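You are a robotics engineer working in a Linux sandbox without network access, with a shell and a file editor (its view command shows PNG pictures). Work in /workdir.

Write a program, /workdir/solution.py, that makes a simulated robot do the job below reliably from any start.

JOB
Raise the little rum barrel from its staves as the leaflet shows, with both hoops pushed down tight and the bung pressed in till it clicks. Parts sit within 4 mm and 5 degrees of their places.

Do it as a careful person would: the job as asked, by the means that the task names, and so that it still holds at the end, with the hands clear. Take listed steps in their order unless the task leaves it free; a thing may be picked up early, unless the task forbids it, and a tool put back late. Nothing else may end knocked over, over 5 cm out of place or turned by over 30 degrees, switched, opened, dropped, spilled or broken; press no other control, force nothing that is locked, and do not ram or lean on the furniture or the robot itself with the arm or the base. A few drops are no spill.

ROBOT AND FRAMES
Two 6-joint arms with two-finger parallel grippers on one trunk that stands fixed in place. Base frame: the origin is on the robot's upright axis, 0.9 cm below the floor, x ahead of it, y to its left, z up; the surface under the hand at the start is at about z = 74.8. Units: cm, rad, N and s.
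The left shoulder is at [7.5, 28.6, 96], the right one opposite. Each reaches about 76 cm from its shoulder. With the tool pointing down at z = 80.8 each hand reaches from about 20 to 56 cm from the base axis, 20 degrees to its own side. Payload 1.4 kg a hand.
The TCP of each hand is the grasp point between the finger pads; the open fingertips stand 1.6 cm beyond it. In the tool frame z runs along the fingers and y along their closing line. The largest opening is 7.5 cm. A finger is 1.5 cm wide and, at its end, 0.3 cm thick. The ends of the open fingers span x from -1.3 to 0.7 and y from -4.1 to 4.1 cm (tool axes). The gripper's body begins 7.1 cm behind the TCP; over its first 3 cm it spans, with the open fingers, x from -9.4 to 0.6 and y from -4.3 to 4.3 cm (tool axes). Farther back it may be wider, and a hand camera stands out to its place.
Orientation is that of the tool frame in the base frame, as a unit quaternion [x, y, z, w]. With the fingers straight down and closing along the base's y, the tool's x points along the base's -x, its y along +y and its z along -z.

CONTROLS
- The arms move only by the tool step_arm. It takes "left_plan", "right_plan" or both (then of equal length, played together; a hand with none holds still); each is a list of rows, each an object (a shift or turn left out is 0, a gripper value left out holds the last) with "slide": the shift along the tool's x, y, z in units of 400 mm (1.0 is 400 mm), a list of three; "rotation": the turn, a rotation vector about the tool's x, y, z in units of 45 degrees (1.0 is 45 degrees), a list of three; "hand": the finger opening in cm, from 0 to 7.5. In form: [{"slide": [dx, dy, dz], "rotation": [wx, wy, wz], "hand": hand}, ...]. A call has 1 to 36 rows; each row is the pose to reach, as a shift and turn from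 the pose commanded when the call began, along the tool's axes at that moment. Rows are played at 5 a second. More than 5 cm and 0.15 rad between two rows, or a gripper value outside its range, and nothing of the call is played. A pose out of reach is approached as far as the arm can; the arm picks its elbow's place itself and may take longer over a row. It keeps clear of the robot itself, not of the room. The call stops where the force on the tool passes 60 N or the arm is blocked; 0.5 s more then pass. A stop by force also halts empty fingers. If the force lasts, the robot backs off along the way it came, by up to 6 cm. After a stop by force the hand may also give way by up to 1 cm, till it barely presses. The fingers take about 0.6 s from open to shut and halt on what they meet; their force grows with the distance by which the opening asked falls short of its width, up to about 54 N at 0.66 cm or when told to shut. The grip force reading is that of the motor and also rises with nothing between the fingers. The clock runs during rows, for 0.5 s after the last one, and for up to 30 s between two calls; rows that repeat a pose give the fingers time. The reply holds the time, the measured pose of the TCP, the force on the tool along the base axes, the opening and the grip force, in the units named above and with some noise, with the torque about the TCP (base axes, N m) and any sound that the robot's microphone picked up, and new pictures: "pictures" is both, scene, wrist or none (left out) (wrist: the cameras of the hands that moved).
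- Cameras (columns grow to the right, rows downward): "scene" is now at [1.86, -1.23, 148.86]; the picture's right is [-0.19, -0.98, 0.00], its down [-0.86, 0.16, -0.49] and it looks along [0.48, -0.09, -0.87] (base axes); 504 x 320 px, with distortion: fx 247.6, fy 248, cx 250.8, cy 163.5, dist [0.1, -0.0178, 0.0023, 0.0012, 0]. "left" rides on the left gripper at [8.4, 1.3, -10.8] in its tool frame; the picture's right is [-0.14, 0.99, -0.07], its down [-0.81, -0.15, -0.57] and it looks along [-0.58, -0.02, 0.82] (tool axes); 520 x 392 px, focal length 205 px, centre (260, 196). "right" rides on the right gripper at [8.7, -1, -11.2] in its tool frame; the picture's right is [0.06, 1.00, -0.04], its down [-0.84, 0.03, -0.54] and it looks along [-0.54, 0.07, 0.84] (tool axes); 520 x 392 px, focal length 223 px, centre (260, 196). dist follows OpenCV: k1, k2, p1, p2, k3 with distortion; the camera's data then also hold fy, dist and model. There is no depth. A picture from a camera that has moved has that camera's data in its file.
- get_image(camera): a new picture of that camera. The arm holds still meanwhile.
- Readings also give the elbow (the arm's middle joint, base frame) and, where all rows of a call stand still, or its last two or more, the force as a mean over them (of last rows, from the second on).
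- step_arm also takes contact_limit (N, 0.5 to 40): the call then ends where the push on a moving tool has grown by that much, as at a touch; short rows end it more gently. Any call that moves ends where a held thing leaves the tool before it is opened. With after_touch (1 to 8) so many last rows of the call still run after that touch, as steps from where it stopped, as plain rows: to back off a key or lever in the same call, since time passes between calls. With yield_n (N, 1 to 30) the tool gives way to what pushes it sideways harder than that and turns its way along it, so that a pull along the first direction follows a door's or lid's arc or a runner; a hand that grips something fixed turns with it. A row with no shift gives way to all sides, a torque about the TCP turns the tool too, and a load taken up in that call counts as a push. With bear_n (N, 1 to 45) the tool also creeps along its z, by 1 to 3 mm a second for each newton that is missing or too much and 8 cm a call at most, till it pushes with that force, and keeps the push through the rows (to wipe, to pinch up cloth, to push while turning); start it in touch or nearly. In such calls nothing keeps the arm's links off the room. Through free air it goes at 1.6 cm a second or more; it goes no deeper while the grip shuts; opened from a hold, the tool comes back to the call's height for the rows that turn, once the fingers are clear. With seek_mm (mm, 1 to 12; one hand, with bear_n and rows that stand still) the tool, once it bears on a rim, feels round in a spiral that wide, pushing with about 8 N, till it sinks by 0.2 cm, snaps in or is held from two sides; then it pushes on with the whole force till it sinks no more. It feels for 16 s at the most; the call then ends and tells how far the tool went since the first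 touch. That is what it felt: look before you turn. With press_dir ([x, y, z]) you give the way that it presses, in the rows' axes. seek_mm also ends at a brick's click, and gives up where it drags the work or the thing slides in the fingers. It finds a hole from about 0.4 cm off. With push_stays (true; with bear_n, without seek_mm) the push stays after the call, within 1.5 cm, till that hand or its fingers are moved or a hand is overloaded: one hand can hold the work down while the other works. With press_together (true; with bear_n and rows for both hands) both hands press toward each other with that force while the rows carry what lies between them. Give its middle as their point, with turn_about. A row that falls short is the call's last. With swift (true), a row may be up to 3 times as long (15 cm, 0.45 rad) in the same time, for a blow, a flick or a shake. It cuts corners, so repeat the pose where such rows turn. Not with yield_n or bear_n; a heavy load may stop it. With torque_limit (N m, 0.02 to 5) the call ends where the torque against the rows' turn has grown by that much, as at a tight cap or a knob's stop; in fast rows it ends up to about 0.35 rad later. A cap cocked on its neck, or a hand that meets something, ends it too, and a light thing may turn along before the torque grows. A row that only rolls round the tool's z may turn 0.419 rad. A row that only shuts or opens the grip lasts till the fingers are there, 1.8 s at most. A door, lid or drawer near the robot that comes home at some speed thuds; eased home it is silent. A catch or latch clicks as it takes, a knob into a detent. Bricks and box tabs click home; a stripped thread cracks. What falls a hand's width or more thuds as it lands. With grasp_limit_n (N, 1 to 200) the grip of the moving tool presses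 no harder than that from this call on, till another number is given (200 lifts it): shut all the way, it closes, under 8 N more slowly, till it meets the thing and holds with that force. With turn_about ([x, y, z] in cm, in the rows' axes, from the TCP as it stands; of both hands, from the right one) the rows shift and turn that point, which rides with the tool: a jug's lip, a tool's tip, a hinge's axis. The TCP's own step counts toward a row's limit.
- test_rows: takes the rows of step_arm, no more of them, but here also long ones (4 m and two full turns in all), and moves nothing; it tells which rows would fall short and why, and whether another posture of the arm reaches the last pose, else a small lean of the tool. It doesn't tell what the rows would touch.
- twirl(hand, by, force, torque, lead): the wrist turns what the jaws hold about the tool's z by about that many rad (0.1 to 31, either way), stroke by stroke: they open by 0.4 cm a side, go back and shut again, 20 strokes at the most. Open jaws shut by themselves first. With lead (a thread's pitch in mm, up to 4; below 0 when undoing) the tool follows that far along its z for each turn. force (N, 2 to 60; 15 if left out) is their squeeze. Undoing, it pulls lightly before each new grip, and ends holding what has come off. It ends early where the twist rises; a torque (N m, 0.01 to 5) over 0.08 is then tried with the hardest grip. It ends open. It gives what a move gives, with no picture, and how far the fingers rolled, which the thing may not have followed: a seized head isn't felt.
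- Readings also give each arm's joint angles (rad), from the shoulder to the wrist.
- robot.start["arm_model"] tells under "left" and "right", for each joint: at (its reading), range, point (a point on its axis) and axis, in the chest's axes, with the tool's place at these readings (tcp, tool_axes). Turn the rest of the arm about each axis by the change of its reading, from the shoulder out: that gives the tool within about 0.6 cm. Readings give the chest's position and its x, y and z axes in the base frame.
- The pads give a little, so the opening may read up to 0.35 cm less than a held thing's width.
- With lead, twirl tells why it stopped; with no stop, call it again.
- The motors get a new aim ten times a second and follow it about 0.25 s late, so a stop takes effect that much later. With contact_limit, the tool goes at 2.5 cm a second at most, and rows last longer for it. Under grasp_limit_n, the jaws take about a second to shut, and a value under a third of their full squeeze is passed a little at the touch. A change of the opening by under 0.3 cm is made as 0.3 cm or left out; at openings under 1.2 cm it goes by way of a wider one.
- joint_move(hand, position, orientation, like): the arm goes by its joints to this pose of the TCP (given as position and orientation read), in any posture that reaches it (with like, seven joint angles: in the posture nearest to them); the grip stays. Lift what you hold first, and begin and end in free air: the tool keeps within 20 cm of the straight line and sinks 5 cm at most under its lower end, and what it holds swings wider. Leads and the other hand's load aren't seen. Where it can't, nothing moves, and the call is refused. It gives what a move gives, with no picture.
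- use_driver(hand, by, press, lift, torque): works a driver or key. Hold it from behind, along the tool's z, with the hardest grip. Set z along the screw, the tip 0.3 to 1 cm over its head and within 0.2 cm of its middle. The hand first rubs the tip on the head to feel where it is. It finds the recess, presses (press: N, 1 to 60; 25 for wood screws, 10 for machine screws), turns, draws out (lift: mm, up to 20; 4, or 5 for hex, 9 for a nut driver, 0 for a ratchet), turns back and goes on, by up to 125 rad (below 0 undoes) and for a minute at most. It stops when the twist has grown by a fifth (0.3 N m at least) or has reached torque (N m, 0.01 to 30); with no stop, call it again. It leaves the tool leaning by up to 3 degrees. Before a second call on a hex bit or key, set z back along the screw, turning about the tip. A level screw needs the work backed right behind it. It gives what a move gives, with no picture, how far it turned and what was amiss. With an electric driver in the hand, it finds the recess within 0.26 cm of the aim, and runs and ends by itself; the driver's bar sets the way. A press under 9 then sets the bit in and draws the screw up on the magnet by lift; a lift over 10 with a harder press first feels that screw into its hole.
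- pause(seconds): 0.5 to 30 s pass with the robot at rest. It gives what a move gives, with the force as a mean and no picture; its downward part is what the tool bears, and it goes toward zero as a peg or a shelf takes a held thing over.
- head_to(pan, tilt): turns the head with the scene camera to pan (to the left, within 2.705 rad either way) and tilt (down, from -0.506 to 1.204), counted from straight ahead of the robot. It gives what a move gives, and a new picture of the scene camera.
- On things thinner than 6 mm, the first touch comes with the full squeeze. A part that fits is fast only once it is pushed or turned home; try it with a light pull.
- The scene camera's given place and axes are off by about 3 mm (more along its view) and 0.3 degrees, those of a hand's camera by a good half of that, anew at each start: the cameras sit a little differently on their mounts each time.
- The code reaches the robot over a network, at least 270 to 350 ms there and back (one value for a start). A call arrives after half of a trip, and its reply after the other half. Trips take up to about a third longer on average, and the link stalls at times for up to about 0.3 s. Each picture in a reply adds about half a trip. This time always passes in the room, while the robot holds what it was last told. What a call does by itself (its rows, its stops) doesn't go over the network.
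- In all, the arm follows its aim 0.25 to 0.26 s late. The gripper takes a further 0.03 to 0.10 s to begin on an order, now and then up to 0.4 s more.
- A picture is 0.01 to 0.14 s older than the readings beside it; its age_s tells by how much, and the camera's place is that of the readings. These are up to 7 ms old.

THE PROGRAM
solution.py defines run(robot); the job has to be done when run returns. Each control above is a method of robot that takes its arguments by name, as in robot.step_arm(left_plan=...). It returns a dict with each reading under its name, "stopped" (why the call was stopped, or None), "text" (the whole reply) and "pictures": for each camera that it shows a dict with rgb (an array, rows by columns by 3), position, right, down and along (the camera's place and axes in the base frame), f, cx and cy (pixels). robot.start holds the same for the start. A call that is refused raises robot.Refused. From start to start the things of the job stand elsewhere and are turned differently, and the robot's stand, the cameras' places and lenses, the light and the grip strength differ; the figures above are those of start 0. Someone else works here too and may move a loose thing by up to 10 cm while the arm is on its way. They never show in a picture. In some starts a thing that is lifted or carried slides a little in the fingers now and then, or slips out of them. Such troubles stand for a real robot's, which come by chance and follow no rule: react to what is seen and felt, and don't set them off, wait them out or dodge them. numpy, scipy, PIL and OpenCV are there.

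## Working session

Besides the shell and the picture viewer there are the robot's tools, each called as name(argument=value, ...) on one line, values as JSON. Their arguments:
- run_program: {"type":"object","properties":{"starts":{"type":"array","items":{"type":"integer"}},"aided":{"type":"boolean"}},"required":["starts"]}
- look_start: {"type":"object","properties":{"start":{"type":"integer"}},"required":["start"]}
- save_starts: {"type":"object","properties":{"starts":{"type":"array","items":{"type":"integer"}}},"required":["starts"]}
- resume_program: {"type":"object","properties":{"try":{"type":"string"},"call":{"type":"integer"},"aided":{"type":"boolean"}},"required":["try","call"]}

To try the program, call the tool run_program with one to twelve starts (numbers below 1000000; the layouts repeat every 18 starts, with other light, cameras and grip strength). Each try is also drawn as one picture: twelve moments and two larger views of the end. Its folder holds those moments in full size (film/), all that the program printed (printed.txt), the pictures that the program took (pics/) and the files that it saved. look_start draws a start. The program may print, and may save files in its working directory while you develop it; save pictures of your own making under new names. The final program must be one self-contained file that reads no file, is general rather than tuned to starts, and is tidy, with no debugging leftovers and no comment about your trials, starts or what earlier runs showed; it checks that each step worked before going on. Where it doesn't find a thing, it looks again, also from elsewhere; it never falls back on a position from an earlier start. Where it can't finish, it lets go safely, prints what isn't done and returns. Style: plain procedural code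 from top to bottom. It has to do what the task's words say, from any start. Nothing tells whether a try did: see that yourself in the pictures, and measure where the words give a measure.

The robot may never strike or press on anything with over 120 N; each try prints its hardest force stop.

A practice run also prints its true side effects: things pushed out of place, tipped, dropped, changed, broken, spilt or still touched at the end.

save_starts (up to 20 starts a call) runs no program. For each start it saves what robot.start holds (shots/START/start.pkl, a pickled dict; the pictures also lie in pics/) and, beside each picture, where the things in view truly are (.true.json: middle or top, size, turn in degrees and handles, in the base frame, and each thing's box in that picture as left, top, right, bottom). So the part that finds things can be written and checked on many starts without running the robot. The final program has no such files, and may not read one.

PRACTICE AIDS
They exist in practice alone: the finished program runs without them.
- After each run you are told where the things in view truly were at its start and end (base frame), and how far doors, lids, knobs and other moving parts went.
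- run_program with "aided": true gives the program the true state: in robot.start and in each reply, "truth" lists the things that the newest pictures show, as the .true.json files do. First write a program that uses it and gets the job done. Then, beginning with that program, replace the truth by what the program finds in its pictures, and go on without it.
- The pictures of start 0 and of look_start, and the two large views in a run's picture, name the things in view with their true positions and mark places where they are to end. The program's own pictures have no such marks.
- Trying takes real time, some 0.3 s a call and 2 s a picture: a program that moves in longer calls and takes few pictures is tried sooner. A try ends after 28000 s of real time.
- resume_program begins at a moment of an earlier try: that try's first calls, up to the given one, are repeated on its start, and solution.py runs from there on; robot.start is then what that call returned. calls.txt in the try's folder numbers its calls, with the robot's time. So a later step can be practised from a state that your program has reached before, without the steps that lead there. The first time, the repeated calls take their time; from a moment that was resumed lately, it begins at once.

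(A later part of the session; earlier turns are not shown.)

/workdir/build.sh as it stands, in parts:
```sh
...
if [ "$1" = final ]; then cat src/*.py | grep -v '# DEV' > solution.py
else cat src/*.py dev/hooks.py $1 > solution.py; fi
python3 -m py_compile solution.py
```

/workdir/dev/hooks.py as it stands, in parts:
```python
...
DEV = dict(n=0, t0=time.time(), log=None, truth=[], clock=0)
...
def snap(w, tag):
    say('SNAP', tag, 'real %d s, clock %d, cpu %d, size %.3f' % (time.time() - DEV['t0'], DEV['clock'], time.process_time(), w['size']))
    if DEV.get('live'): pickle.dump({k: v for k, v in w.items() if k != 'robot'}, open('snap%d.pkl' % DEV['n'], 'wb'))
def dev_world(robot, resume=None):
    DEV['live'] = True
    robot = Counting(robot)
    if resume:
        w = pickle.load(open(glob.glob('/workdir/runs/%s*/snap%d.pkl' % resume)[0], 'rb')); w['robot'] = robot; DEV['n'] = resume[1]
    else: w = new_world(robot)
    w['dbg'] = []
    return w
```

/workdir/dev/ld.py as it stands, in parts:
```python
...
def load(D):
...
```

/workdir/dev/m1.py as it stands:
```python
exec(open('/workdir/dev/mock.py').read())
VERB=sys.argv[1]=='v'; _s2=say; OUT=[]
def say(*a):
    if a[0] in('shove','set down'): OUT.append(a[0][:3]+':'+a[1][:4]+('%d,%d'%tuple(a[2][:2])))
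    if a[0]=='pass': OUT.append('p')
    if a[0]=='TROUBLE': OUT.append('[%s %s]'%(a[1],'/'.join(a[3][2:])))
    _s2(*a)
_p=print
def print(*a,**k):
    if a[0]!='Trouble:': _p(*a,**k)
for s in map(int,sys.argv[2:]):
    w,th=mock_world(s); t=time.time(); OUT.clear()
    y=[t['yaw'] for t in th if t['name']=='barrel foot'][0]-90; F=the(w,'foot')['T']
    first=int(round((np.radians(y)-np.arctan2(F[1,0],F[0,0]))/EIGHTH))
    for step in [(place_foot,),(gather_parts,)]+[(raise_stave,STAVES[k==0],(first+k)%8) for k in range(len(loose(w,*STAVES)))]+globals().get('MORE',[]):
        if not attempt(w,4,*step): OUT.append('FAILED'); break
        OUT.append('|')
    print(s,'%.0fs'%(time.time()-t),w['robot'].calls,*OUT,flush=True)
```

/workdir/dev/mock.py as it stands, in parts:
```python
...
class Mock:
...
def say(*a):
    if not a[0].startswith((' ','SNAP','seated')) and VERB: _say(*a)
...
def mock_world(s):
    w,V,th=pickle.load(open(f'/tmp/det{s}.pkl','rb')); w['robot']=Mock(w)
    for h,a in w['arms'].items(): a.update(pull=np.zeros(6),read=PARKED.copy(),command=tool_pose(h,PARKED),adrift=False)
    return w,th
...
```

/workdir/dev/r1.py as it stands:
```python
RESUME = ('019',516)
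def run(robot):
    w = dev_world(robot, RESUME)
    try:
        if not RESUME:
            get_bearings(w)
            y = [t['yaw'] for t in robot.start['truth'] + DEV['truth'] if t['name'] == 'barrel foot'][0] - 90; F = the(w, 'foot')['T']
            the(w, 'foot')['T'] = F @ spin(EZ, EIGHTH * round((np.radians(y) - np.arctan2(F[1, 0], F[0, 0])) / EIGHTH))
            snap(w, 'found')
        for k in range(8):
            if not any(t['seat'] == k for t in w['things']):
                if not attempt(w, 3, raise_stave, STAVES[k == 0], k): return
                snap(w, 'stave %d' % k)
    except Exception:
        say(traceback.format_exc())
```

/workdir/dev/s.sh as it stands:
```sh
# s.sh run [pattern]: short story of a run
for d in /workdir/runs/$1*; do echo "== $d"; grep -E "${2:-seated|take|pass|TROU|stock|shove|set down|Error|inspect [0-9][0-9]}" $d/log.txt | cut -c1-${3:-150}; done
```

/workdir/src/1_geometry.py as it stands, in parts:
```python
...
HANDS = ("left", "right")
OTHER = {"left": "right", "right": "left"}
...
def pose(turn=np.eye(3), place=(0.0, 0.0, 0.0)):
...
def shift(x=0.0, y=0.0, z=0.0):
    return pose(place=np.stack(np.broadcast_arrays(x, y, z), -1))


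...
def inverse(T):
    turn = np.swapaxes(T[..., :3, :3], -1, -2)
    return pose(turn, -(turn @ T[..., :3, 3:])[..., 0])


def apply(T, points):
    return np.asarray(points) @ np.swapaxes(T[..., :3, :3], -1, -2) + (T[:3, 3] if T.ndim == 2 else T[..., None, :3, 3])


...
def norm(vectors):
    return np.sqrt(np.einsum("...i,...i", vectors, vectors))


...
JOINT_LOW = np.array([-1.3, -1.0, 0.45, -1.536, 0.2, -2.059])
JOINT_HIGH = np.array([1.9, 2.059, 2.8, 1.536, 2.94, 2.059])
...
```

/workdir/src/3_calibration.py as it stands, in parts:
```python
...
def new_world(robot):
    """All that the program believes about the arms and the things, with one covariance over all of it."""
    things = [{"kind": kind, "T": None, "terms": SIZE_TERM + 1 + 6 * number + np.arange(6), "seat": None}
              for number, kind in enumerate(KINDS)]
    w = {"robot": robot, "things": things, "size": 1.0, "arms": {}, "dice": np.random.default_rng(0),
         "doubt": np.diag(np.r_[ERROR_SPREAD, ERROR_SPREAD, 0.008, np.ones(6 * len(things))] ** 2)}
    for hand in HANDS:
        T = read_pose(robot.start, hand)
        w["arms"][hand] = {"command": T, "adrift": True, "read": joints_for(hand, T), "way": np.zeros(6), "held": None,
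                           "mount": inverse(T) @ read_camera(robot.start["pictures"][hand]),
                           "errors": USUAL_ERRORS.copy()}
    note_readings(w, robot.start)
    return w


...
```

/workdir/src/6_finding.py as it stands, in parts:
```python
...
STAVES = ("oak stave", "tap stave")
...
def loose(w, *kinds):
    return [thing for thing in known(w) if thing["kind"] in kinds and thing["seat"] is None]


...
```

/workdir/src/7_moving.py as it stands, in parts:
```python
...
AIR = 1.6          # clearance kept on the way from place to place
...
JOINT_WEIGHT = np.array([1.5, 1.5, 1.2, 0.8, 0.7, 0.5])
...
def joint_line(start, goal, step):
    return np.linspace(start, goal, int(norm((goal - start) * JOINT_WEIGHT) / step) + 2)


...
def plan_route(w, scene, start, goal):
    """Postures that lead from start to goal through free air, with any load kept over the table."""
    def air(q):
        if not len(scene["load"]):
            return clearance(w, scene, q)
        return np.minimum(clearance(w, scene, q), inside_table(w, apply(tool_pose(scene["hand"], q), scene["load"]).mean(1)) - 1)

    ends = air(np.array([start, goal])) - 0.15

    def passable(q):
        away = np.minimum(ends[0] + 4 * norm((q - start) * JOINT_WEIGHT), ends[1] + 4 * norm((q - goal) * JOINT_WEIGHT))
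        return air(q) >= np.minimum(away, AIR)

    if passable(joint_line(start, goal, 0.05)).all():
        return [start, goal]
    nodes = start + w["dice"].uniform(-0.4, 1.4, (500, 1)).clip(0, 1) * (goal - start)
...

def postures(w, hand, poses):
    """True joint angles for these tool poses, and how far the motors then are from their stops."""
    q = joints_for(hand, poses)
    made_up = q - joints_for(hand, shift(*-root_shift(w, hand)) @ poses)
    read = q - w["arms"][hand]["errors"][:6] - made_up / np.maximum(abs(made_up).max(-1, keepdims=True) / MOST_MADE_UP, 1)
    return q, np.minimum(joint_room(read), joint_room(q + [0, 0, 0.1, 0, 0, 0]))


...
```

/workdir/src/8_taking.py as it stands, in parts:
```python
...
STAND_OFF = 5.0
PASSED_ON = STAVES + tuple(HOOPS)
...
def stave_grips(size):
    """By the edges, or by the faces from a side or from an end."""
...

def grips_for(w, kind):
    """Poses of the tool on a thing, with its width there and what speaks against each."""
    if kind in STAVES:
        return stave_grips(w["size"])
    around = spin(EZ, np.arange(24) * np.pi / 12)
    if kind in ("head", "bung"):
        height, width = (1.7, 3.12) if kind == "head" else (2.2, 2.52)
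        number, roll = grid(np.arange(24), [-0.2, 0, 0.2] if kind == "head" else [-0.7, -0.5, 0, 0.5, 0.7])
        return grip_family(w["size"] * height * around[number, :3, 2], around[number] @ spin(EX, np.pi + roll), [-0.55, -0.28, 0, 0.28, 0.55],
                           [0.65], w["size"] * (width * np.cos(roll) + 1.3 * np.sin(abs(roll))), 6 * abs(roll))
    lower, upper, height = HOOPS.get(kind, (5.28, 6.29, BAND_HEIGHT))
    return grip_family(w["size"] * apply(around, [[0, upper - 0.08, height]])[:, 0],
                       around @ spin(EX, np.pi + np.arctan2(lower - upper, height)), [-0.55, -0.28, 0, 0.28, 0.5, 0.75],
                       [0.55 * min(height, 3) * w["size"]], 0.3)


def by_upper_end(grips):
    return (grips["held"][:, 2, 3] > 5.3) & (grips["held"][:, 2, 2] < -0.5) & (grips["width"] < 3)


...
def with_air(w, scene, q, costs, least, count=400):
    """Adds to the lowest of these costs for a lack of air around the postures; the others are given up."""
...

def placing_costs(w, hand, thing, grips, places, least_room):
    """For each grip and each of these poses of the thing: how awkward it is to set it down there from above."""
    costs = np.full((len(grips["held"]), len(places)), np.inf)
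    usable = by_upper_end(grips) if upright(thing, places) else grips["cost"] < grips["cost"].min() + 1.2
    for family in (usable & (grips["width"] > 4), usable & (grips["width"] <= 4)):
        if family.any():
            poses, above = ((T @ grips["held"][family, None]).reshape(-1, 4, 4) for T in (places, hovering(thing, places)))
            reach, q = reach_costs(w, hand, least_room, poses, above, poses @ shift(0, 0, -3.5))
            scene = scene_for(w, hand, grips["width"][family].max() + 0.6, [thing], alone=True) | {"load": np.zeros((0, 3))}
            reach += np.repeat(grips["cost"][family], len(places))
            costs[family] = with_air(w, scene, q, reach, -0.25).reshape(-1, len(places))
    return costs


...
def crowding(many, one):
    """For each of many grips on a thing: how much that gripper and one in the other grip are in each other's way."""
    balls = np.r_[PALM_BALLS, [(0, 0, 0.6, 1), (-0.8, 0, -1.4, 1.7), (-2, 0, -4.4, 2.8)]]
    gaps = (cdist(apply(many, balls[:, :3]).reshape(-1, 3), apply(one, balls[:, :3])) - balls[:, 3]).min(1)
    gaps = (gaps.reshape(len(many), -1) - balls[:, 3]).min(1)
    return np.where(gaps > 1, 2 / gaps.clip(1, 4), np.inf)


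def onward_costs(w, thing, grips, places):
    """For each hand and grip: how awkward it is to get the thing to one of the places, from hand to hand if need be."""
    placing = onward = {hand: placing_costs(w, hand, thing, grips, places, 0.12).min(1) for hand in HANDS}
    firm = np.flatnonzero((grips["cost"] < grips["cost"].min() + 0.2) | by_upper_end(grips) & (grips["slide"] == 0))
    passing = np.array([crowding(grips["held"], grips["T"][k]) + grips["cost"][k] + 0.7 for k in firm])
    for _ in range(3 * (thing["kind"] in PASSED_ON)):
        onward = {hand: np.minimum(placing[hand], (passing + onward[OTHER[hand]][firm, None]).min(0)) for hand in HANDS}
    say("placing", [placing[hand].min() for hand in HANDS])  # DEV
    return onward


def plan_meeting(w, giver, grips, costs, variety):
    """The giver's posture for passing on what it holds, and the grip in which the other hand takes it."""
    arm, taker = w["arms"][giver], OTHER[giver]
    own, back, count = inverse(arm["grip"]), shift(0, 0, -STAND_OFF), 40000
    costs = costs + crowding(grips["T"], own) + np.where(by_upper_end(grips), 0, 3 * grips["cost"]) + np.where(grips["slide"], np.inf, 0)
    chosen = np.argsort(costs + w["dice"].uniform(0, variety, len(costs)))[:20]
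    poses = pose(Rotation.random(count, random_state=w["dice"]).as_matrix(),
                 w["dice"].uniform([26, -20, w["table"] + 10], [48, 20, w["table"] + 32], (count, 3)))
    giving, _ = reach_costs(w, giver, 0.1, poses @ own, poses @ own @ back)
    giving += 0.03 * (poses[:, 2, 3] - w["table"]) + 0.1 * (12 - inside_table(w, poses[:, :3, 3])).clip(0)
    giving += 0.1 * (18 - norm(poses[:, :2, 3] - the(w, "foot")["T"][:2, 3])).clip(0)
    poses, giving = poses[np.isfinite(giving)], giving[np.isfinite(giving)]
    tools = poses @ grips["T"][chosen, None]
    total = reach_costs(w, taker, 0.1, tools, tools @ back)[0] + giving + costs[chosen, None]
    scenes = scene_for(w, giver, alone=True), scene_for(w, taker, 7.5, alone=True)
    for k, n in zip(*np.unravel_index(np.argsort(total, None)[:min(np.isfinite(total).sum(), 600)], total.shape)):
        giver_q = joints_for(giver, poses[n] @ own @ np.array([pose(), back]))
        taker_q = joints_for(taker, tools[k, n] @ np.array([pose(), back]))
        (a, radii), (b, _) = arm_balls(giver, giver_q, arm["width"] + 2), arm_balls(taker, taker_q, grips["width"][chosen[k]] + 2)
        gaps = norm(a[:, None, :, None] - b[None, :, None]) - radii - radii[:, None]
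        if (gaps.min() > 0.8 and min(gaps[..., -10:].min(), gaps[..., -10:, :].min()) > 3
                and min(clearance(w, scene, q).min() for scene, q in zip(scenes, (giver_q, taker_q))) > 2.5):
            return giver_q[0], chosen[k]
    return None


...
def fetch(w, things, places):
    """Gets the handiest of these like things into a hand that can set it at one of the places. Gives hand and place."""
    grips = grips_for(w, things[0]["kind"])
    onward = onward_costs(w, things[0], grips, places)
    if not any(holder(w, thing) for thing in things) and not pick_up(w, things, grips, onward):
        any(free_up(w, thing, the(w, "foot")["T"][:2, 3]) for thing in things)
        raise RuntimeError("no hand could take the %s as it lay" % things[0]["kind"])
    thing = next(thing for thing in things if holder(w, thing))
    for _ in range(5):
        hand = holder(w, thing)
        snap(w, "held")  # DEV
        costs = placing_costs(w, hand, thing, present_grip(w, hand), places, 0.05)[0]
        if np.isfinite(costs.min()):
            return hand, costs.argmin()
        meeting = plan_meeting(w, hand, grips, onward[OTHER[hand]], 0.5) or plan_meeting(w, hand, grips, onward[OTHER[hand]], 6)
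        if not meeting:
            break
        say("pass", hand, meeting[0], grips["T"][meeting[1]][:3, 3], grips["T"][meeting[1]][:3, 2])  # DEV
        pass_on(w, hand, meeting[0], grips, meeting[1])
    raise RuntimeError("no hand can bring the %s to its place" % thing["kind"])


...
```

```bash
cd /workdir && python3 - <<'E'
p='src/7_moving.py'; s=open(p).read()
i=s.index('    ends = air(np.array([start, goal])) - 0.15'); j=s.index('def postures')
s=s[:i]+'''    ends, wanted = air(np.array([start, goal])) - 0.15, AIR

    def passable(q):
        away = np.minimum(ends[0] + 4 * norm((q - start) * JOINT_WEIGHT), ends[1] + 4 * norm((q - goal) * JOINT_WEIGHT))
        return air(q) >= np.minimum(away, wanted)

    trees = [[start]], [[goal]]       # each entry is a route from that end
    for round_number in range(70):
        wanted = np.interp(round_number, [15, 60], [AIR, 0.4])
        tips = [np.array([route[-1] for route in tree]) for tree in trees]
        apart = cdist(tips[0] * JOINT_WEIGHT, tips[1] * JOINT_WEIGHT)
        for _ in range(min(round_number * 3 + 1, 6)):
            a, b = np.unravel_index(np.argmin(apart + w["dice"].uniform(0, 9, (len(apart), 1)) + w["dice"].uniform(0, 9, len(apart.T))), apart.shape)
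            if passable(joint_line(tips[0][a], tips[1][b], 0.04)).all():
                route, short = trees[0][a] + trees[1][b][::-1], [0]
                while short[-1] < len(route) - 1:
                    short.append(next(k for k in range(len(route) - 1, 0, -1)
                                      if k == short[-1] + 1 or passable(joint_line(route[short[-1]], route[k], 0.04)).all()))
                return [route[k] for k in short]
        for tree, tip in zip(trees, tips):
            aims = w["dice"].choice(tip, 30) + w["dice"].normal([0, -0.5, 0, 0, 0, 0], 1 / JOINT_WEIGHT, (30, 6)) * w["dice"].uniform(0.05, 0.7, (30, 1))
            aims = aims.clip(JOINT_LOW + 0.15, JOINT_HIGH - 0.15)
            nearest = cdist(aims * JOINT_WEIGHT, tip * JOINT_WEIGHT).argmin(1)
            step = (aims - tip[nearest]) / np.maximum(norm((aims - tip[nearest]) * JOINT_WEIGHT) / 0.4, 1)[:, None]
            lines = tip[nearest] + np.linspace(0.1, 1, 10)[:, None, None] * step
            free = passable(lines.reshape(-1, 6)).reshape(10, -1).cumprod(0).sum(0)
            tree.extend([tree[nearest[k]] + [lines[free[k] - 2, k]] for k in np.flatnonzero(free > 1)])
    raise RuntimeError("no free way for the %s arm" % scene["hand"])


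'''+s[j:]
open(p,'w').write(s)
E
sleep 100; cat /tmp/m1.txt | sed -n '6,9p;15,18p'; python3 dev/m1.py v 11 | cut -c1-130 | sed -n '/placing \[ inf\|placing.*inf\]/,$p' | head -40
```

```text
0 placing [0.85  inf]
0 take oak stave [ 31.04 -66.32  77.26] right costs [ 9.9  inf 12.8 14.  11.5 11.8 14.7  9.1 10.   inf  inf  8.8  inf  8.5] grip [
0 pass right [ 0.66  0.5   1.79  0.19  0.68 -0.03] [-1.02 -0.6   6.51] [ 0.17  0.6  -0.78]
0 placing [1.06 0.74]
0 take oak stave [36.34 34.42 75.9 ] left costs [ 8.2  inf 11.1 14.3  9.2 12.2 15.   9.4  8.1  inf  inf  9.2] grip [ 0.21  0.   -1
0 pass left [-0.17  0.72  1.89  0.86  0.56  1.05] [-1.08  0.25  6.82] [ 0.21  0.08 -0.97]
0 pass right [ 0.63  0.21  1.91  0.31  0.9  -0.77] [-0.17 -0.11 -2.23] [0.01 0.98 0.2 ]
0 pass left [ 0.33  0.14  2.19  0.02  1.37 -1.25] [-1.03 -0.56  6.58] [ 0.18  0.5  -0.85]
0 placing [ inf 0.68]
0 take oak stave [42.18 46.74 75.9 ] left costs [ 8.1  inf 11.  15.2  9.1 13.  14.5 10.5  inf  9.5] grip [ 0.21  0.   -1.07] [-1. 
0 pass left [-0.01  0.33  1.74  1.14  1.23  1.25] [-1.03 -0.56  6.58] [ 0.18  0.5  -0.85]
0 placing [ inf 0.83]
0 take oak stave [31.63 18.75 74.8 ] left costs [11.2 15.4  9.3 13.2 16.2 10.7  inf  9.7] grip [-1.14  0.   -4.17] [1. 0. 0.] 6.79
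0 pass left [ 0.36  0.04  2.2   0.38  1.45 -0.41] [-1.02 -0.6   6.51] [ 0.17  0.6  -0.78]
0 placing [0.85  inf]
0 take oak stave [ 48.15 -30.45  76.61] right costs [12.3 14.1 14.7  9.1  inf  8.9] grip [-0.52  0.12 -0.43] [ 0.95 -0.19  0.25] 6
0 pass right [ 0.74  0.45  1.97 -0.22  1.19  0.26] [-0.99  0.65  6.36] [ 0.13 -0.77 -0.62]
0 placing [0.86 0.72]
0 take oak stave [ 29.25 -25.05  74.8 ] right costs [12.3  inf 14.   9.1] grip [-1.28  0.   -4.75] [1. 0. 0.] 6.79
0 pass right [0.05 0.13 2.08 1.04 1.06 1.69] [-1.02  0.6   6.51] [ 0.17 -0.6  -0.78]
0 placing [ inf 0.67]
0 take oak stave [61.73 16.05 74.79] left costs [14.2  inf] grip [-3.98  0.4   8.16] [ 0.39 -0.25 -0.89] 7.40
0 pass left [ 0.14 -0.36  2.12  0.72  0.67 -0.85] [-0.07 -0.11 -0.45] [-0.    0.98  0.2 ]
0 pass right [ 0.74  0.83  1.46 -0.23  0.98  1.03] [-0.47  0.   -5.41] [0.97 0.   0.25]
0 pass left [ 0.42  0.61  1.89  1.03  0.68 -1.67] [-1.06  0.45  6.7 ] [ 0.2  -0.28 -0.94]
11 116s 276 | p set:oak 42,46 p set:oak 36,34 | | p | p p p | p | p | p | p | p p p |
```

```bash
cd /workdir && cat /tmp/a.txt /tmp/b.txt | sed -n '6,9p;15,18p'; pgrep -f m1.py; cat > dev/b3.py <<'E'
exec(open('/workdir/dev/mock.py').read())
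w=pickle.load(open('runs/022_start15/snap711.pkl','rb')); G=grips_for(w,'oak stave'); th=loose(w,*STAVES)[0]
top=by_upper_end(G)&(G['slide']==0); fl=G['T'][:,0,1]>0
rng=np.random.default_rng(1); a=w['arms']['left']; a['held']=th
for span in np.unique(G['span']):
  for k in rng.choice(np.flatnonzero((G['span']==span)&(G['cost']<3)),5):
    a['grip']=inverse(G['held'][k]); a['width']=G['width'][k]; t=time.time()
    r=[plan_meeting(w,'left',G,np.where(top&(fl==f),0,np.inf),.5) for f in (0,1)]
    print(G['held'][k][:3,3].round(1),'x',G['held'][k][:3,0].round(1),'z',G['held'][k][:3,2].round(1),[None if x is None else bool(top[x[1]]) for x in r],np.array([crowding(G['T'][top&(fl==f)],G['held'][k]).min() for f in (0,1)]),'%.1fs'%(time.time()-t))
E
python3 dev/b3.py
```

```text
5 66s 265 set:oak 35,-45 set:oak 52,-31 | | p p p | p p p | p | p | p | p | p | p |
6 80s 235 set:tap 44,42 set:head47,-47 set:foot32,1 | | p p | p | p p | | p | p | p | p [no free way for the right arm travel/plan_route] [no free way for the right arm travel/plan_route] [no free way for the right arm travel/plan_route] [no free way for the right arm travel/plan_route] FAILED
7 65s 258 set:foot47,-11 | | p | p p p | p | p p | p p | p p | p | p |
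8 76s 56 set:foot47,6 | p set:oak 49,-38 p set:oak 38,-22 [no way to get at the bung move_part] [no way to get at the bung move_part] [no way to get at the bung move_part] [no way to get at the bung move_part] FAILED
14 80s 353 set:foot47,-2 | | p p | p | p | p p | p p | p p | [no free way for the right arm fetch/pick_up/take/approach/travel/plan_route] p p p p p [no hand can bring the oak stave to its place fetch] p p p p p [no hand can bring the oak stave to its place fetch] p p | p |
15 77s 221 | | p | p p p p p [no hand can bring the oak stave to its place fetch] | p | p | p | p | p p | [no free way for the right arm fetch/pick_up/take/approach/travel/plan_route] [no free way for the right arm fetch/pick_up/take/approach/travel/plan_route] [no free way for the right arm fetch/pick_up/take/approach/travel/plan_route] [no free way for the right arm fetch/pick_up/take/approach/travel/plan_route] FAILED
16 60s 199 | | p | | | p | p p | | p | p p |
4515
4518
[ 0.  -0.8 -1.7] x [ 0.  -0.4 -0.9] z [-0.2  0.9 -0.4] [True, True] [0.85 0.79] 1.2s
[0.  0.4 0.7] x [-0.1 -0.7  0.7] z [-0.1 -0.7 -0.7] [None, None] [inf inf] 0.5s
[-0.1 -0.2  1. ] x [ 0.1 -0.1 -1. ] z [ 0.   1.  -0.1] [True, True] [1.56 1.15] 1.0s
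[-0.6  0.7  4. ] x [-0.1 -0.2  1. ] z [ 0.2 -1.  -0.2] [None, None] [inf inf] 0.5s
[-0.7 -0.1 -5.6] x [-0.2  0.2 -1. ] z [0.2 1.  0.2] [True, True] [0.5 0.5] 1.4s
[-0.9  0.3 -6.7] x [0. 1. 0.] z [ 0.2 -0.   1. ] [True, None] [0.5 0.5] 0.5s
[-0.9 -0.5 -6.5] x [ 0.1 -0.9  0.5] z [0.1 0.5 0.9] [True, True] [0.5 0.5] 0.7s
[-0.9 -0.6 -6.4] x [ 0.1 -0.7  0.7] z [0.1 0.7 0.7] [True, True] [0.5 0.5] 0.7s
[-0.9  0.5 -6.6] x [0.  1.  0.3] z [ 0.2 -0.3  0.9] [True, None] [0.5 0.5] 0.4s
[-0.9  0.5 -6.5] x [0.1 0.9 0.5] z [ 0.1 -0.5  0.9] [True, None] [0.5 0.5] 0.6s
[-1.   0.6  6.5] x [ 0.1  0.8 -0.6] z [ 0.2 -0.6 -0.8] [None, None] [inf inf] 0.4s
[-1.  -0.6  6.4] x [ 0.1 -0.7 -0.7] z [ 0.2  0.7 -0.7] [None, None] [inf inf] 0.4s
[-1.  -0.5  6.7] x [ 0.1 -0.9 -0.4] z [ 0.2  0.4 -0.9] [None, None] [inf inf] 0.4s
[-1.   0.6  6.6] x [ 0.1  0.9 -0.5] z [ 0.2 -0.5 -0.8] [None, None] [inf inf] 0.4s
[-1.  -0.5  6.7] x [ 0.1 -0.9 -0.4] z [ 0.2  0.4 -0.9] [None, None] [inf inf] 0.4s
[ 1.1 -0.2 -1.1] x [-0.2  0.   1. ] z [-0.9  0.2 -0.2] [None, True] [0.5 0.5] 2.7s
[-0.6  0.1  1.2] x [ 0. -0. -1.] z [ 1.  -0.2  0. ] [True, None] [1.47 1.59] 1.9s
[ 1.  -0.2 -0.7] x [-0.5  0.1 -0.9] z [-0.9  0.2  0.5] [True, True] [0.5 0.5] 1.0s
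[-0.2  0.  -5.7] x [-0.8  0.  -0.5] z [-0.5 -0.   0.8] [True, True] [0.5 0.5] 0.6s
[-0.4  0.  -4.5] x [-0.5  0.1  0.9] z [-0.9  0.2 -0.5] [None, True] [0.73 0.71] 2.4s
[-0.1  2.   0.9] x [ 0.  -0.6  0.8] z [-0.  -0.8 -0.6] [True, None] [0.56  inf] 0.8s
[-1.2 -2.6  6.1] x [-0.  -0.1 -1. ] z [-0.   1.  -0.1] [None, None] [inf inf] 0.5s
[-0.1 -2.1 -1.6] x [-0.   0.2  1. ] z [ 0.   1.  -0.2] [True, True] [0.5 0.5] 0.9s
[-0.9 -1.9  3.6] x [-0.   0.2 -1. ] z [0.  1.  0.2] [None, None] [ inf 1.98] 0.8s
[-0.1 -1.9 -1.8] x [ 0.  -0.1 -1. ] z [ 0.   1.  -0.1] [True, True] [0.5 0.5] 0.8s
[-1.1 -0.2 -7.3] x [-0.   1.  -0.1] z [0.2 0.1 1. ] [True, None] [0.5 0.5] 0.5s
[-1.1  0.9 -7.3] x [0.1 0.8 0.6] z [ 0.1 -0.6  0.8] [True, None] [0.5 0.5] 0.5s
[-1.1  0.2  7.3] x [-0.  -1.   0.1] z [ 0.2 -0.1 -1. ] [None, None] [inf inf] 0.4s
[-1.1 -0.4 -7.2] x [ 0.  -1.   0.2] z [0.2 0.2 1. ] [True, True] [0.5 0.5] 0.6s
[-1.1 -0.2 -7.3] x [-0.   1.  -0.1] z [0.2 0.1 1. ] [True, None] [0.5 0.5] 0.5s
```

```bash
cd /workdir && pkill -f m1.py; python3 - <<'E'
p='src/8_taking.py'; s=open(p).read()
s=s.replace("[-0.7, -0.5, 0, 0.5, 0.7]","[-0.9, -0.8, -0.7, -0.5, 0, 0.5, 0.7, 0.8, 0.9]")
s=s.replace("def placing_costs(w, hand, thing, grips, places, least_room):","def placing_costs(w, hand, thing, grips, places, least_room, least_air):")
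s=s.replace("with_air(w, scene, q, reach, -0.25)","with_air(w, scene, q, reach, least_air)")
s=s.replace("places, 0.05)[0]","places, 0.05, -0.35)[0]")
i=s.index('def onward_costs'); j=s.index('    giving, _ = reach_costs')
s=s[:i]+'''def meeting_poses(w, count):
    return pose(Rotation.random(count, random_state=w["dice"]).as_matrix(),
                w["dice"].uniform([26, -20, w["table"] + 10], [48, 20, w["table"] + 34], (count, 3)))


def passing_costs(w, grips, held):
    """For each giving hand, each firm grip of the other, and each of these tool poses of its own: how awkward that is."""
    firm, marks = grips["T"][grips["firm"]], [[0, 0, 0], [-4, 0, -16], [9, 0, -12]]
    if "chances" not in grips:
        poses = meeting_poses(w, 5000)
        left, right = (np.float32([postures(w, hand, poses @ T)[1] > 0.15 for T in firm]) for hand in HANDS)
        grips["chances"] = {"left": right @ left.T, "right": left @ right.T}
    like = cdist(apply(held, marks).reshape(-1, 9), apply(firm, marks).reshape(-1, 9)).argmin(1)
    costs = np.array([crowding(held, T) for T in firm]) + grips["cost"][grips["firm"], None] + 0.7
    return {hand: costs + 5 / (grips["chances"][hand][:, like] + 0.5) for hand in HANDS}


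def onward_costs(w, thing, grips, places):
    """For each hand and grip: how awkward it is to get the thing to one of the places, from hand to hand if need be."""
    placing = onward = {hand: placing_costs(w, hand, thing, grips, places, 0.14, 0.0).min(1) for hand in HANDS}
    if thing["kind"] in PASSED_ON:
        passing = grips["passing"] = grips.get("passing") or passing_costs(w, grips, grips["held"])
        for _ in range(3):
            onward = {hand: np.minimum(placing[hand], (passing[hand] + onward[OTHER[hand]][grips["firm"], None]).min(0)) for hand in HANDS}
    say("placing", [placing[hand].min() for hand in HANDS])  # DEV
    return onward


def plan_meeting(w, giver, grips, onward, variety):
    """The giver's posture for passing on what it holds, and the grip in which the other hand takes it."""
    arm, taker = w["arms"][giver], OTHER[giver]
    own, back, poses = inverse(arm["grip"]), shift(0, 0, -STAND_OFF), meeting_poses(w, 40000)
    costs = np.where(grips["firm"], onward, np.inf)
    costs[grips["firm"]] += passing_costs(w, grips, own[None])[giver][:, 0]
    chosen = np.argsort(costs + w["dice"].uniform(0, variety, len(costs)))[:15]
'''+s[j:]
s=s.replace('''def grips_for(w, kind):
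    """Poses of the tool on a thing, with its width there and what speaks against each."""
    if kind in STAVES:
        return stave_grips(w["size"])
''','''def round_grips(size, kind):
    """The head by its collar, the bung by its cap, a hoop or the foot's band by its wall."""
''')
i=s.index('def round_grips'); j=s.index('def by_upper_end')
s=s[:i]+s[i:j].replace('w["size"]','size')+'''def grips_for(w, kind):
    """Poses of the tool on a thing, with its width there and what speaks against each. The firm ones serve in mid-air."""
    kind = kind.replace("tap", "oak")
    if kind not in w["grips"]:
        grips = w["grips"][kind] = stave_grips(w["size"]) if kind in STAVES else round_grips(w["size"], kind)
        grips["firm"] = (grips["cost"] < grips["cost"].min() + 0.15) | by_upper_end(grips) & (grips["slide"] == 0)
    return w["grips"][kind]


'''+s[j:]
s=s.replace('''        meeting = plan_meeting(w, hand, grips, onward[OTHER[hand]], 0.5) or plan_meeting(w, hand, grips, onward[OTHER[hand]], 6)
''','''        meeting = thing["kind"] in PASSED_ON and (plan_meeting(w, hand, grips, onward[OTHER[hand]], 0.5)
                                                  or plan_meeting(w, hand, grips, onward[OTHER[hand]], 6))
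''')
open(p,'w').write(s)
p='src/3_calibration.py'; s=open(p).read()
s=s.replace('"arms": {}, "dice"','"arms": {}, "grips": {}, "dice"')
open(p,'w').write(s)
p='dev/hooks.py'; s=open(p).read()
s=s.replace("if k != 'robot'}","if k not in ('robot', 'grips')}").replace("    w['dbg'] = []","    w['dbg'] = []; w['grips'] = {}")
open(p,'w').write(s)
p='dev/mock.py'; s=open(p).read()
s=s.replace("w['robot']=Mock(w)","w['robot']=Mock(w); w['grips']={}")
open(p,'w').write(s)
E
sed -i "s/^RESUME = .*/RESUME = ('022',711)/" dev/r1.py; ./build.sh dev/r1.py; (python3 dev/m1.py q 8 15 14 6 > /tmp/m1.txt 2>&1 &)
```

```text
(no output)
```

resume_program(try="022_start15", call=711, aided=true)

```text
start 15: the program ran to its end; ended at 1283 s after 109 calls; force stops 0; side effects: none; picture: runs/023_start15/film.png
truly, at the start (base frame, cm): barrel foot middle [41.9, -1.6, 77.1], turned -103.0 degrees; tap stave middle [26.6, 26.9, 76.1], turned 136.0 degrees; oak stave middle [58.6, 0.5, 75.7], turned 178.0 degrees; oak stave middle [24.4, 10.5, 75.7], turned 77.0 degrees; oak stave middle [52.4, 25.6, 75.7], turned 76.0 degrees; oak stave middle [48.6, -28.1, 75.7], turned -57.0 degrees; oak stave middle [28.5, -41.9, 75.7], turned 41.0 degrees; oak stave middle [28.8, -12.8, 75.7], turned -95.0 degrees; oak stave middle [59.1, -29.3, 76.5], turned -152.0 degrees; wide hoop middle [47.8, -40.3, 75.4], turned -76.0 degrees; small hoop middle [42.5, 43.4, 75.3], turned 172.0 degrees; barrel head middle [27.3, -2.0, 75.7], turned -84.0 degrees; barrel bung middle [21.9, -15.8, 75.9], turned -93.0 degrees; bung block middle [35.4, -35.9, 75.6], turned -67.0 degrees; stave block middle [41.5, 20.3, 76.1], turned -111.0 degrees; stave block middle [45.1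, -19.2, 76.1], turned -45.0 degrees
truly, at the end (base frame, cm): barrel foot middle [41.9, -1.6, 77.1], turned -103.0 degrees; tap stave middle [34.9, 0.1, 84.6], turned -104.0 degrees; oak stave middle [46.6, 1.3, 84.7], turned 122.0 degrees; oak stave middle [39.1, 3.0, 84.7], turned -148.0 degrees; oak stave middle [44.6, -6.3, 84.7], turned 30.0 degrees; oak stave middle [43.2, 3.7, 84.7], turned 167.0 degrees; oak stave middle [40.6, -6.9, 84.7], turned -15.0 degrees; oak stave middle [47.3, -3.0, 84.7], turned 76.0 degrees; oak stave middle [37.3, -4.4, 84.7], turned -59.0 degrees; wide hoop middle [47.8, -40.3, 75.4], turned -76.0 degrees; small hoop middle [42.5, 43.4, 75.3], turned 172.0 degrees; barrel head middle [27.3, -2.0, 75.7], turned -84.0 degrees; barrel bung middle [21.9, -15.8, 75.9], turned -93.0 degrees; stave block middle [41.5, 20.3, 76.1], turned -111.0 degrees; bung block middle [35.4, -35.9, 75.6], turned -67.0 degrees; stave block middle [45.1, -19.2, 76.1], turned -45.0 degrees
```

```bash
cd /workdir && sh dev/s.sh 023; sed -n '/SNAP insert/,$p' runs/023*/log.txt | grep 'steer\|look' | cut -c1-100 | tail -32; cat /tmp/m1.txt
```

```text
== /workdir/runs/023_start15
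712 take oak stave [24.24 10.47 75.13] right costs [16.5 12.6] grip [-1.29  0.    3.81] [1. 0. 0.] 5.80
723 pass right [0.7  0.52 1.71 0.   0.75 0.97] [-0.17  0.11 -2.24] [ 0.01 -0.98  0.2 ]
740 pass left [ 0.36 -0.24  2.29  0.21  1.66 -0.77] [-1.03  0.56  6.59] [ 0.18 -0.5  -0.85]
818 seated [ 0.24  0.07  0.7   0.14  0.01 -0.01]
772     look lr *oak  82/135 stav 99/157 foot 94/242 oak  71/115 tap  79/108
772   steer right miss 0.47 [-0.23  0.31 -0.25] [ 0.4   0.36 -0.05]
775     look lr *oak  84/137 stav 99/155 foot 94/240 oak  69/119 tap  79/108
775   steer right miss 0.38 [-0.08  0.31 -0.19] [ 0.44  0.16 -0.05]
778     look lr *oak  84/137 stav 99/154 foot 94/239 oak  70/121 tap  77/109
778   steer right miss 0.35 [-0.08  0.29 -0.17] [ 0.34  0.22 -0.03]
781     look lr *oak  84/137 stav 99/154 foot 94/238 oak  72/121 tap  77/110
781   steer right miss 0.36 [-0.05  0.3  -0.17] [ 0.43  0.22 -0.01]
784     look lr *oak  77/121 stav 99/158 foot 94/241 oak  70/103 tap  69/121
784   steer right miss 0.44 [ 0.12  0.17 -0.38] [ 0.4  0.1 -0.4]
787     look lr *oak  75/118 stav 99/158 foot 94/241 oak  70/104 tap  70/119
787   steer right miss 0.45 [ 0.13  0.17 -0.37] [ 0.45 -0.1  -0.14]
790     look lr *oak  74/118 stav 99/158 foot 94/240 oak  70/106 tap  73/120
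790   steer right miss 0.42 [ 0.11  0.18 -0.35] [ 0.43 -0.02 -0.41]
793     look lr *oak  75/117 stav 99/158 foot 94/240 oak  69/107 tap  73/119
793   steer right miss 0.33 [ 0.03  0.15 -0.28] [ 0.36  0.1  -0.32]
796     look lr *oak  81/94 stav 99/158 foot 93/241 oak  68/95 tap  68/117
796   steer right miss 0.14 [-0.09  0.1  -0.04] [ 0.12  0.1  -0.11]
799     look lr *oak  77/94 stav 99/158 foot 94/240 oak  66/98 tap  68/118
799   steer right miss 0.11 [-0.04  0.09 -0.04] [0.05 0.06 0.1 ]
802     look lr *oak  77/94 stav 99/158 foot 94/240 oak  68/98 tap  69/119
802   steer right miss 0.12 [-0.04  0.1  -0.05] [ 0.06 -0.01 -0.22]
805     look lr *oak  78/94 stav 99/158 foot 94/239 oak  71/98 tap  66/119
805   steer right miss 0.12 [-0.04  0.1  -0.05] [ 0.03  0.   -0.06]
808     look lr *oak  79/92 stav 99/159 foot 93/241 oak  69/90 tap  64/118
808   steer right miss 0.19 [-0.03  0.08 -0.16] [ 0.2   0.17 -0.22]
811     look lr *oak  83/91 stav 99/159 foot 93/238 oak  65/92 tap  65/119
811   steer right miss 0.21 [-0.04  0.11 -0.16] [0.41 0.08 0.04]
814     look lr *oak  69/90 stav 99/159 foot 93/246 oak  52/81 tap  70/113
814   steer right miss 0.22 [0.09 0.02 0.19] [ 0.13 -0.56 -0.02]
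818     look lr stav 99/160 foot 92/264 oak  70/109 oak  57/92 tap  69/126
8 51s 270 set:foot47,6 | p set:oak 49,-37 p set:oak 33,0 | p | p | p | p | p | p p | p | p |
15 37s 237 | | p | p p p | p | p | p | p | p p | p p |
14 42s 266 set:foot47,-2 | | p p | p | p | p p | p p | p p | p p | p |
6 46s 259 set:tap 44,42 set:head46,-47 set:foot32,1 | | p p | p | | p p | p | p | p p | p |
```

```bash
cd /workdir && sed -n '/SNAP insert/,$p' runs/023*/log.txt | grep ' \. ' | cut -c1-100 | head -18; python3 dev/lk.py 23 2 1.5 818
```

```text
770      . r [37.82  3.4  94.68] op 1.47 F [4 3 1] e [-3  0  5  5 -1 -3]
773      . r [37.81  3.47 94.65] op 1.47 F [-4 -3  0] e [-1  3 -1  8 -1 -2]
776      . r [37.83  3.47 94.68] op 1.47 F [-3 -3  0] e [-1 -1  5  2  3  0]
779      . r [37.82  3.47 94.68] op 1.47 F [-1 -1  0] e [ 1 -3  8  0  5 -1]
782      . r [38.21  3.02 94.15] op 1.47 F [2 2 0] e [ 3  4  9 -8 -2  0]
785      . r [38.25  2.96 94.16] op 1.47 F [0 0 0] e [ 1  6  3 -1 -2  2]
788      . r [38.27  2.94 94.16] op 1.47 F [0 0 0] e [1 8 0 1 1 2]
791      . r [38.27  2.94 94.22] op 1.47 F [ 0  0 -1] e [1 6 1 1 1 1]
794      . r [38.42  2.67 92.88] op 1.47 F [2 2 2] e [ 1 -3  5 -3  4 -1]
797      . r [38.4  2.7 92.9] op 1.47 F [-3 -3  0] e [ 2  1 -2  5  0 -1]
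800      . r [38.44  2.68 92.89] op 1.47 F [-3 -3  0] e [1 0 1 2 5 4]
803      . r [38.39  2.7  92.87] op 1.47 F [-1 -1  0] e [ 0 -1  3  0 -1 -1]
806      . r [38.56  2.57 91.81] op 1.47 F [1 1 1] e [ 2  3 -1  0  6 -3]
809      . r [38.58  2.56 91.82] op 1.47 F [4 3 0] e [-1  2  0  0  0 -5]
812      . r [38.73  2.34 91.27] op 1.47 F [3 3 4] e [ -2   1 -11  13  -3  -2]
815      . r [38.74  2.34 91.25] op 2.28 F [3 2 1] e [ -1   0 -10  12   1   0]
816      . r [37.54  0.86 94.14] op 2.28 F [2 3 1] e [ 2  0  2 -1  3  3]
819      . r [ 32.62 -42.33 108.24] op 2.28 F [-2  2 -2] e [ 11 -41 -24  10  -8   1]Traceback (most recent call last):
  File "/workdir/dev/lk.py", line 18, in <module>
    im=dev_overlay(w,v,sc) if a[-1]!='-' else cv2.resize(v['rgb'][...,::-1],None,fx=sc,fy=sc,interpolation=cv2.INTER_CUBIC)
       ~~~~~~~~~~~^^^^^^^^
  File "/workdir/dev/hooks.py", line 32, in dev_overlay
    m = edge_matches(w, view, F, t, 2)
  File "/workdir/src/5_fitting.py", line 53, in edge_matches
    before_room = (paint == TABLE).any(0) & (inside_table(w, eye + sight * (w["table"] - eye[2]) / np.minimum(sight[:, 2:], -0.01)) < 0)
                                             ~~~~~~~~~~~~^^^^^^^^^^^^^^^^^^^^^^^^^^^^^^^^^^^^^^^^^^^^^^^^^^^^^^^^^^^^^^^^^^^^^^^^^^
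  File "/workdir/src/6_finding.py", line 46, in inside_table
    return sample(w["inside"] + 99, (points[..., 1::-1] - AREA[0, ::-1]) / CELL) - 99
                  ~^^^^^^^^^^
KeyError: 'inside'
```

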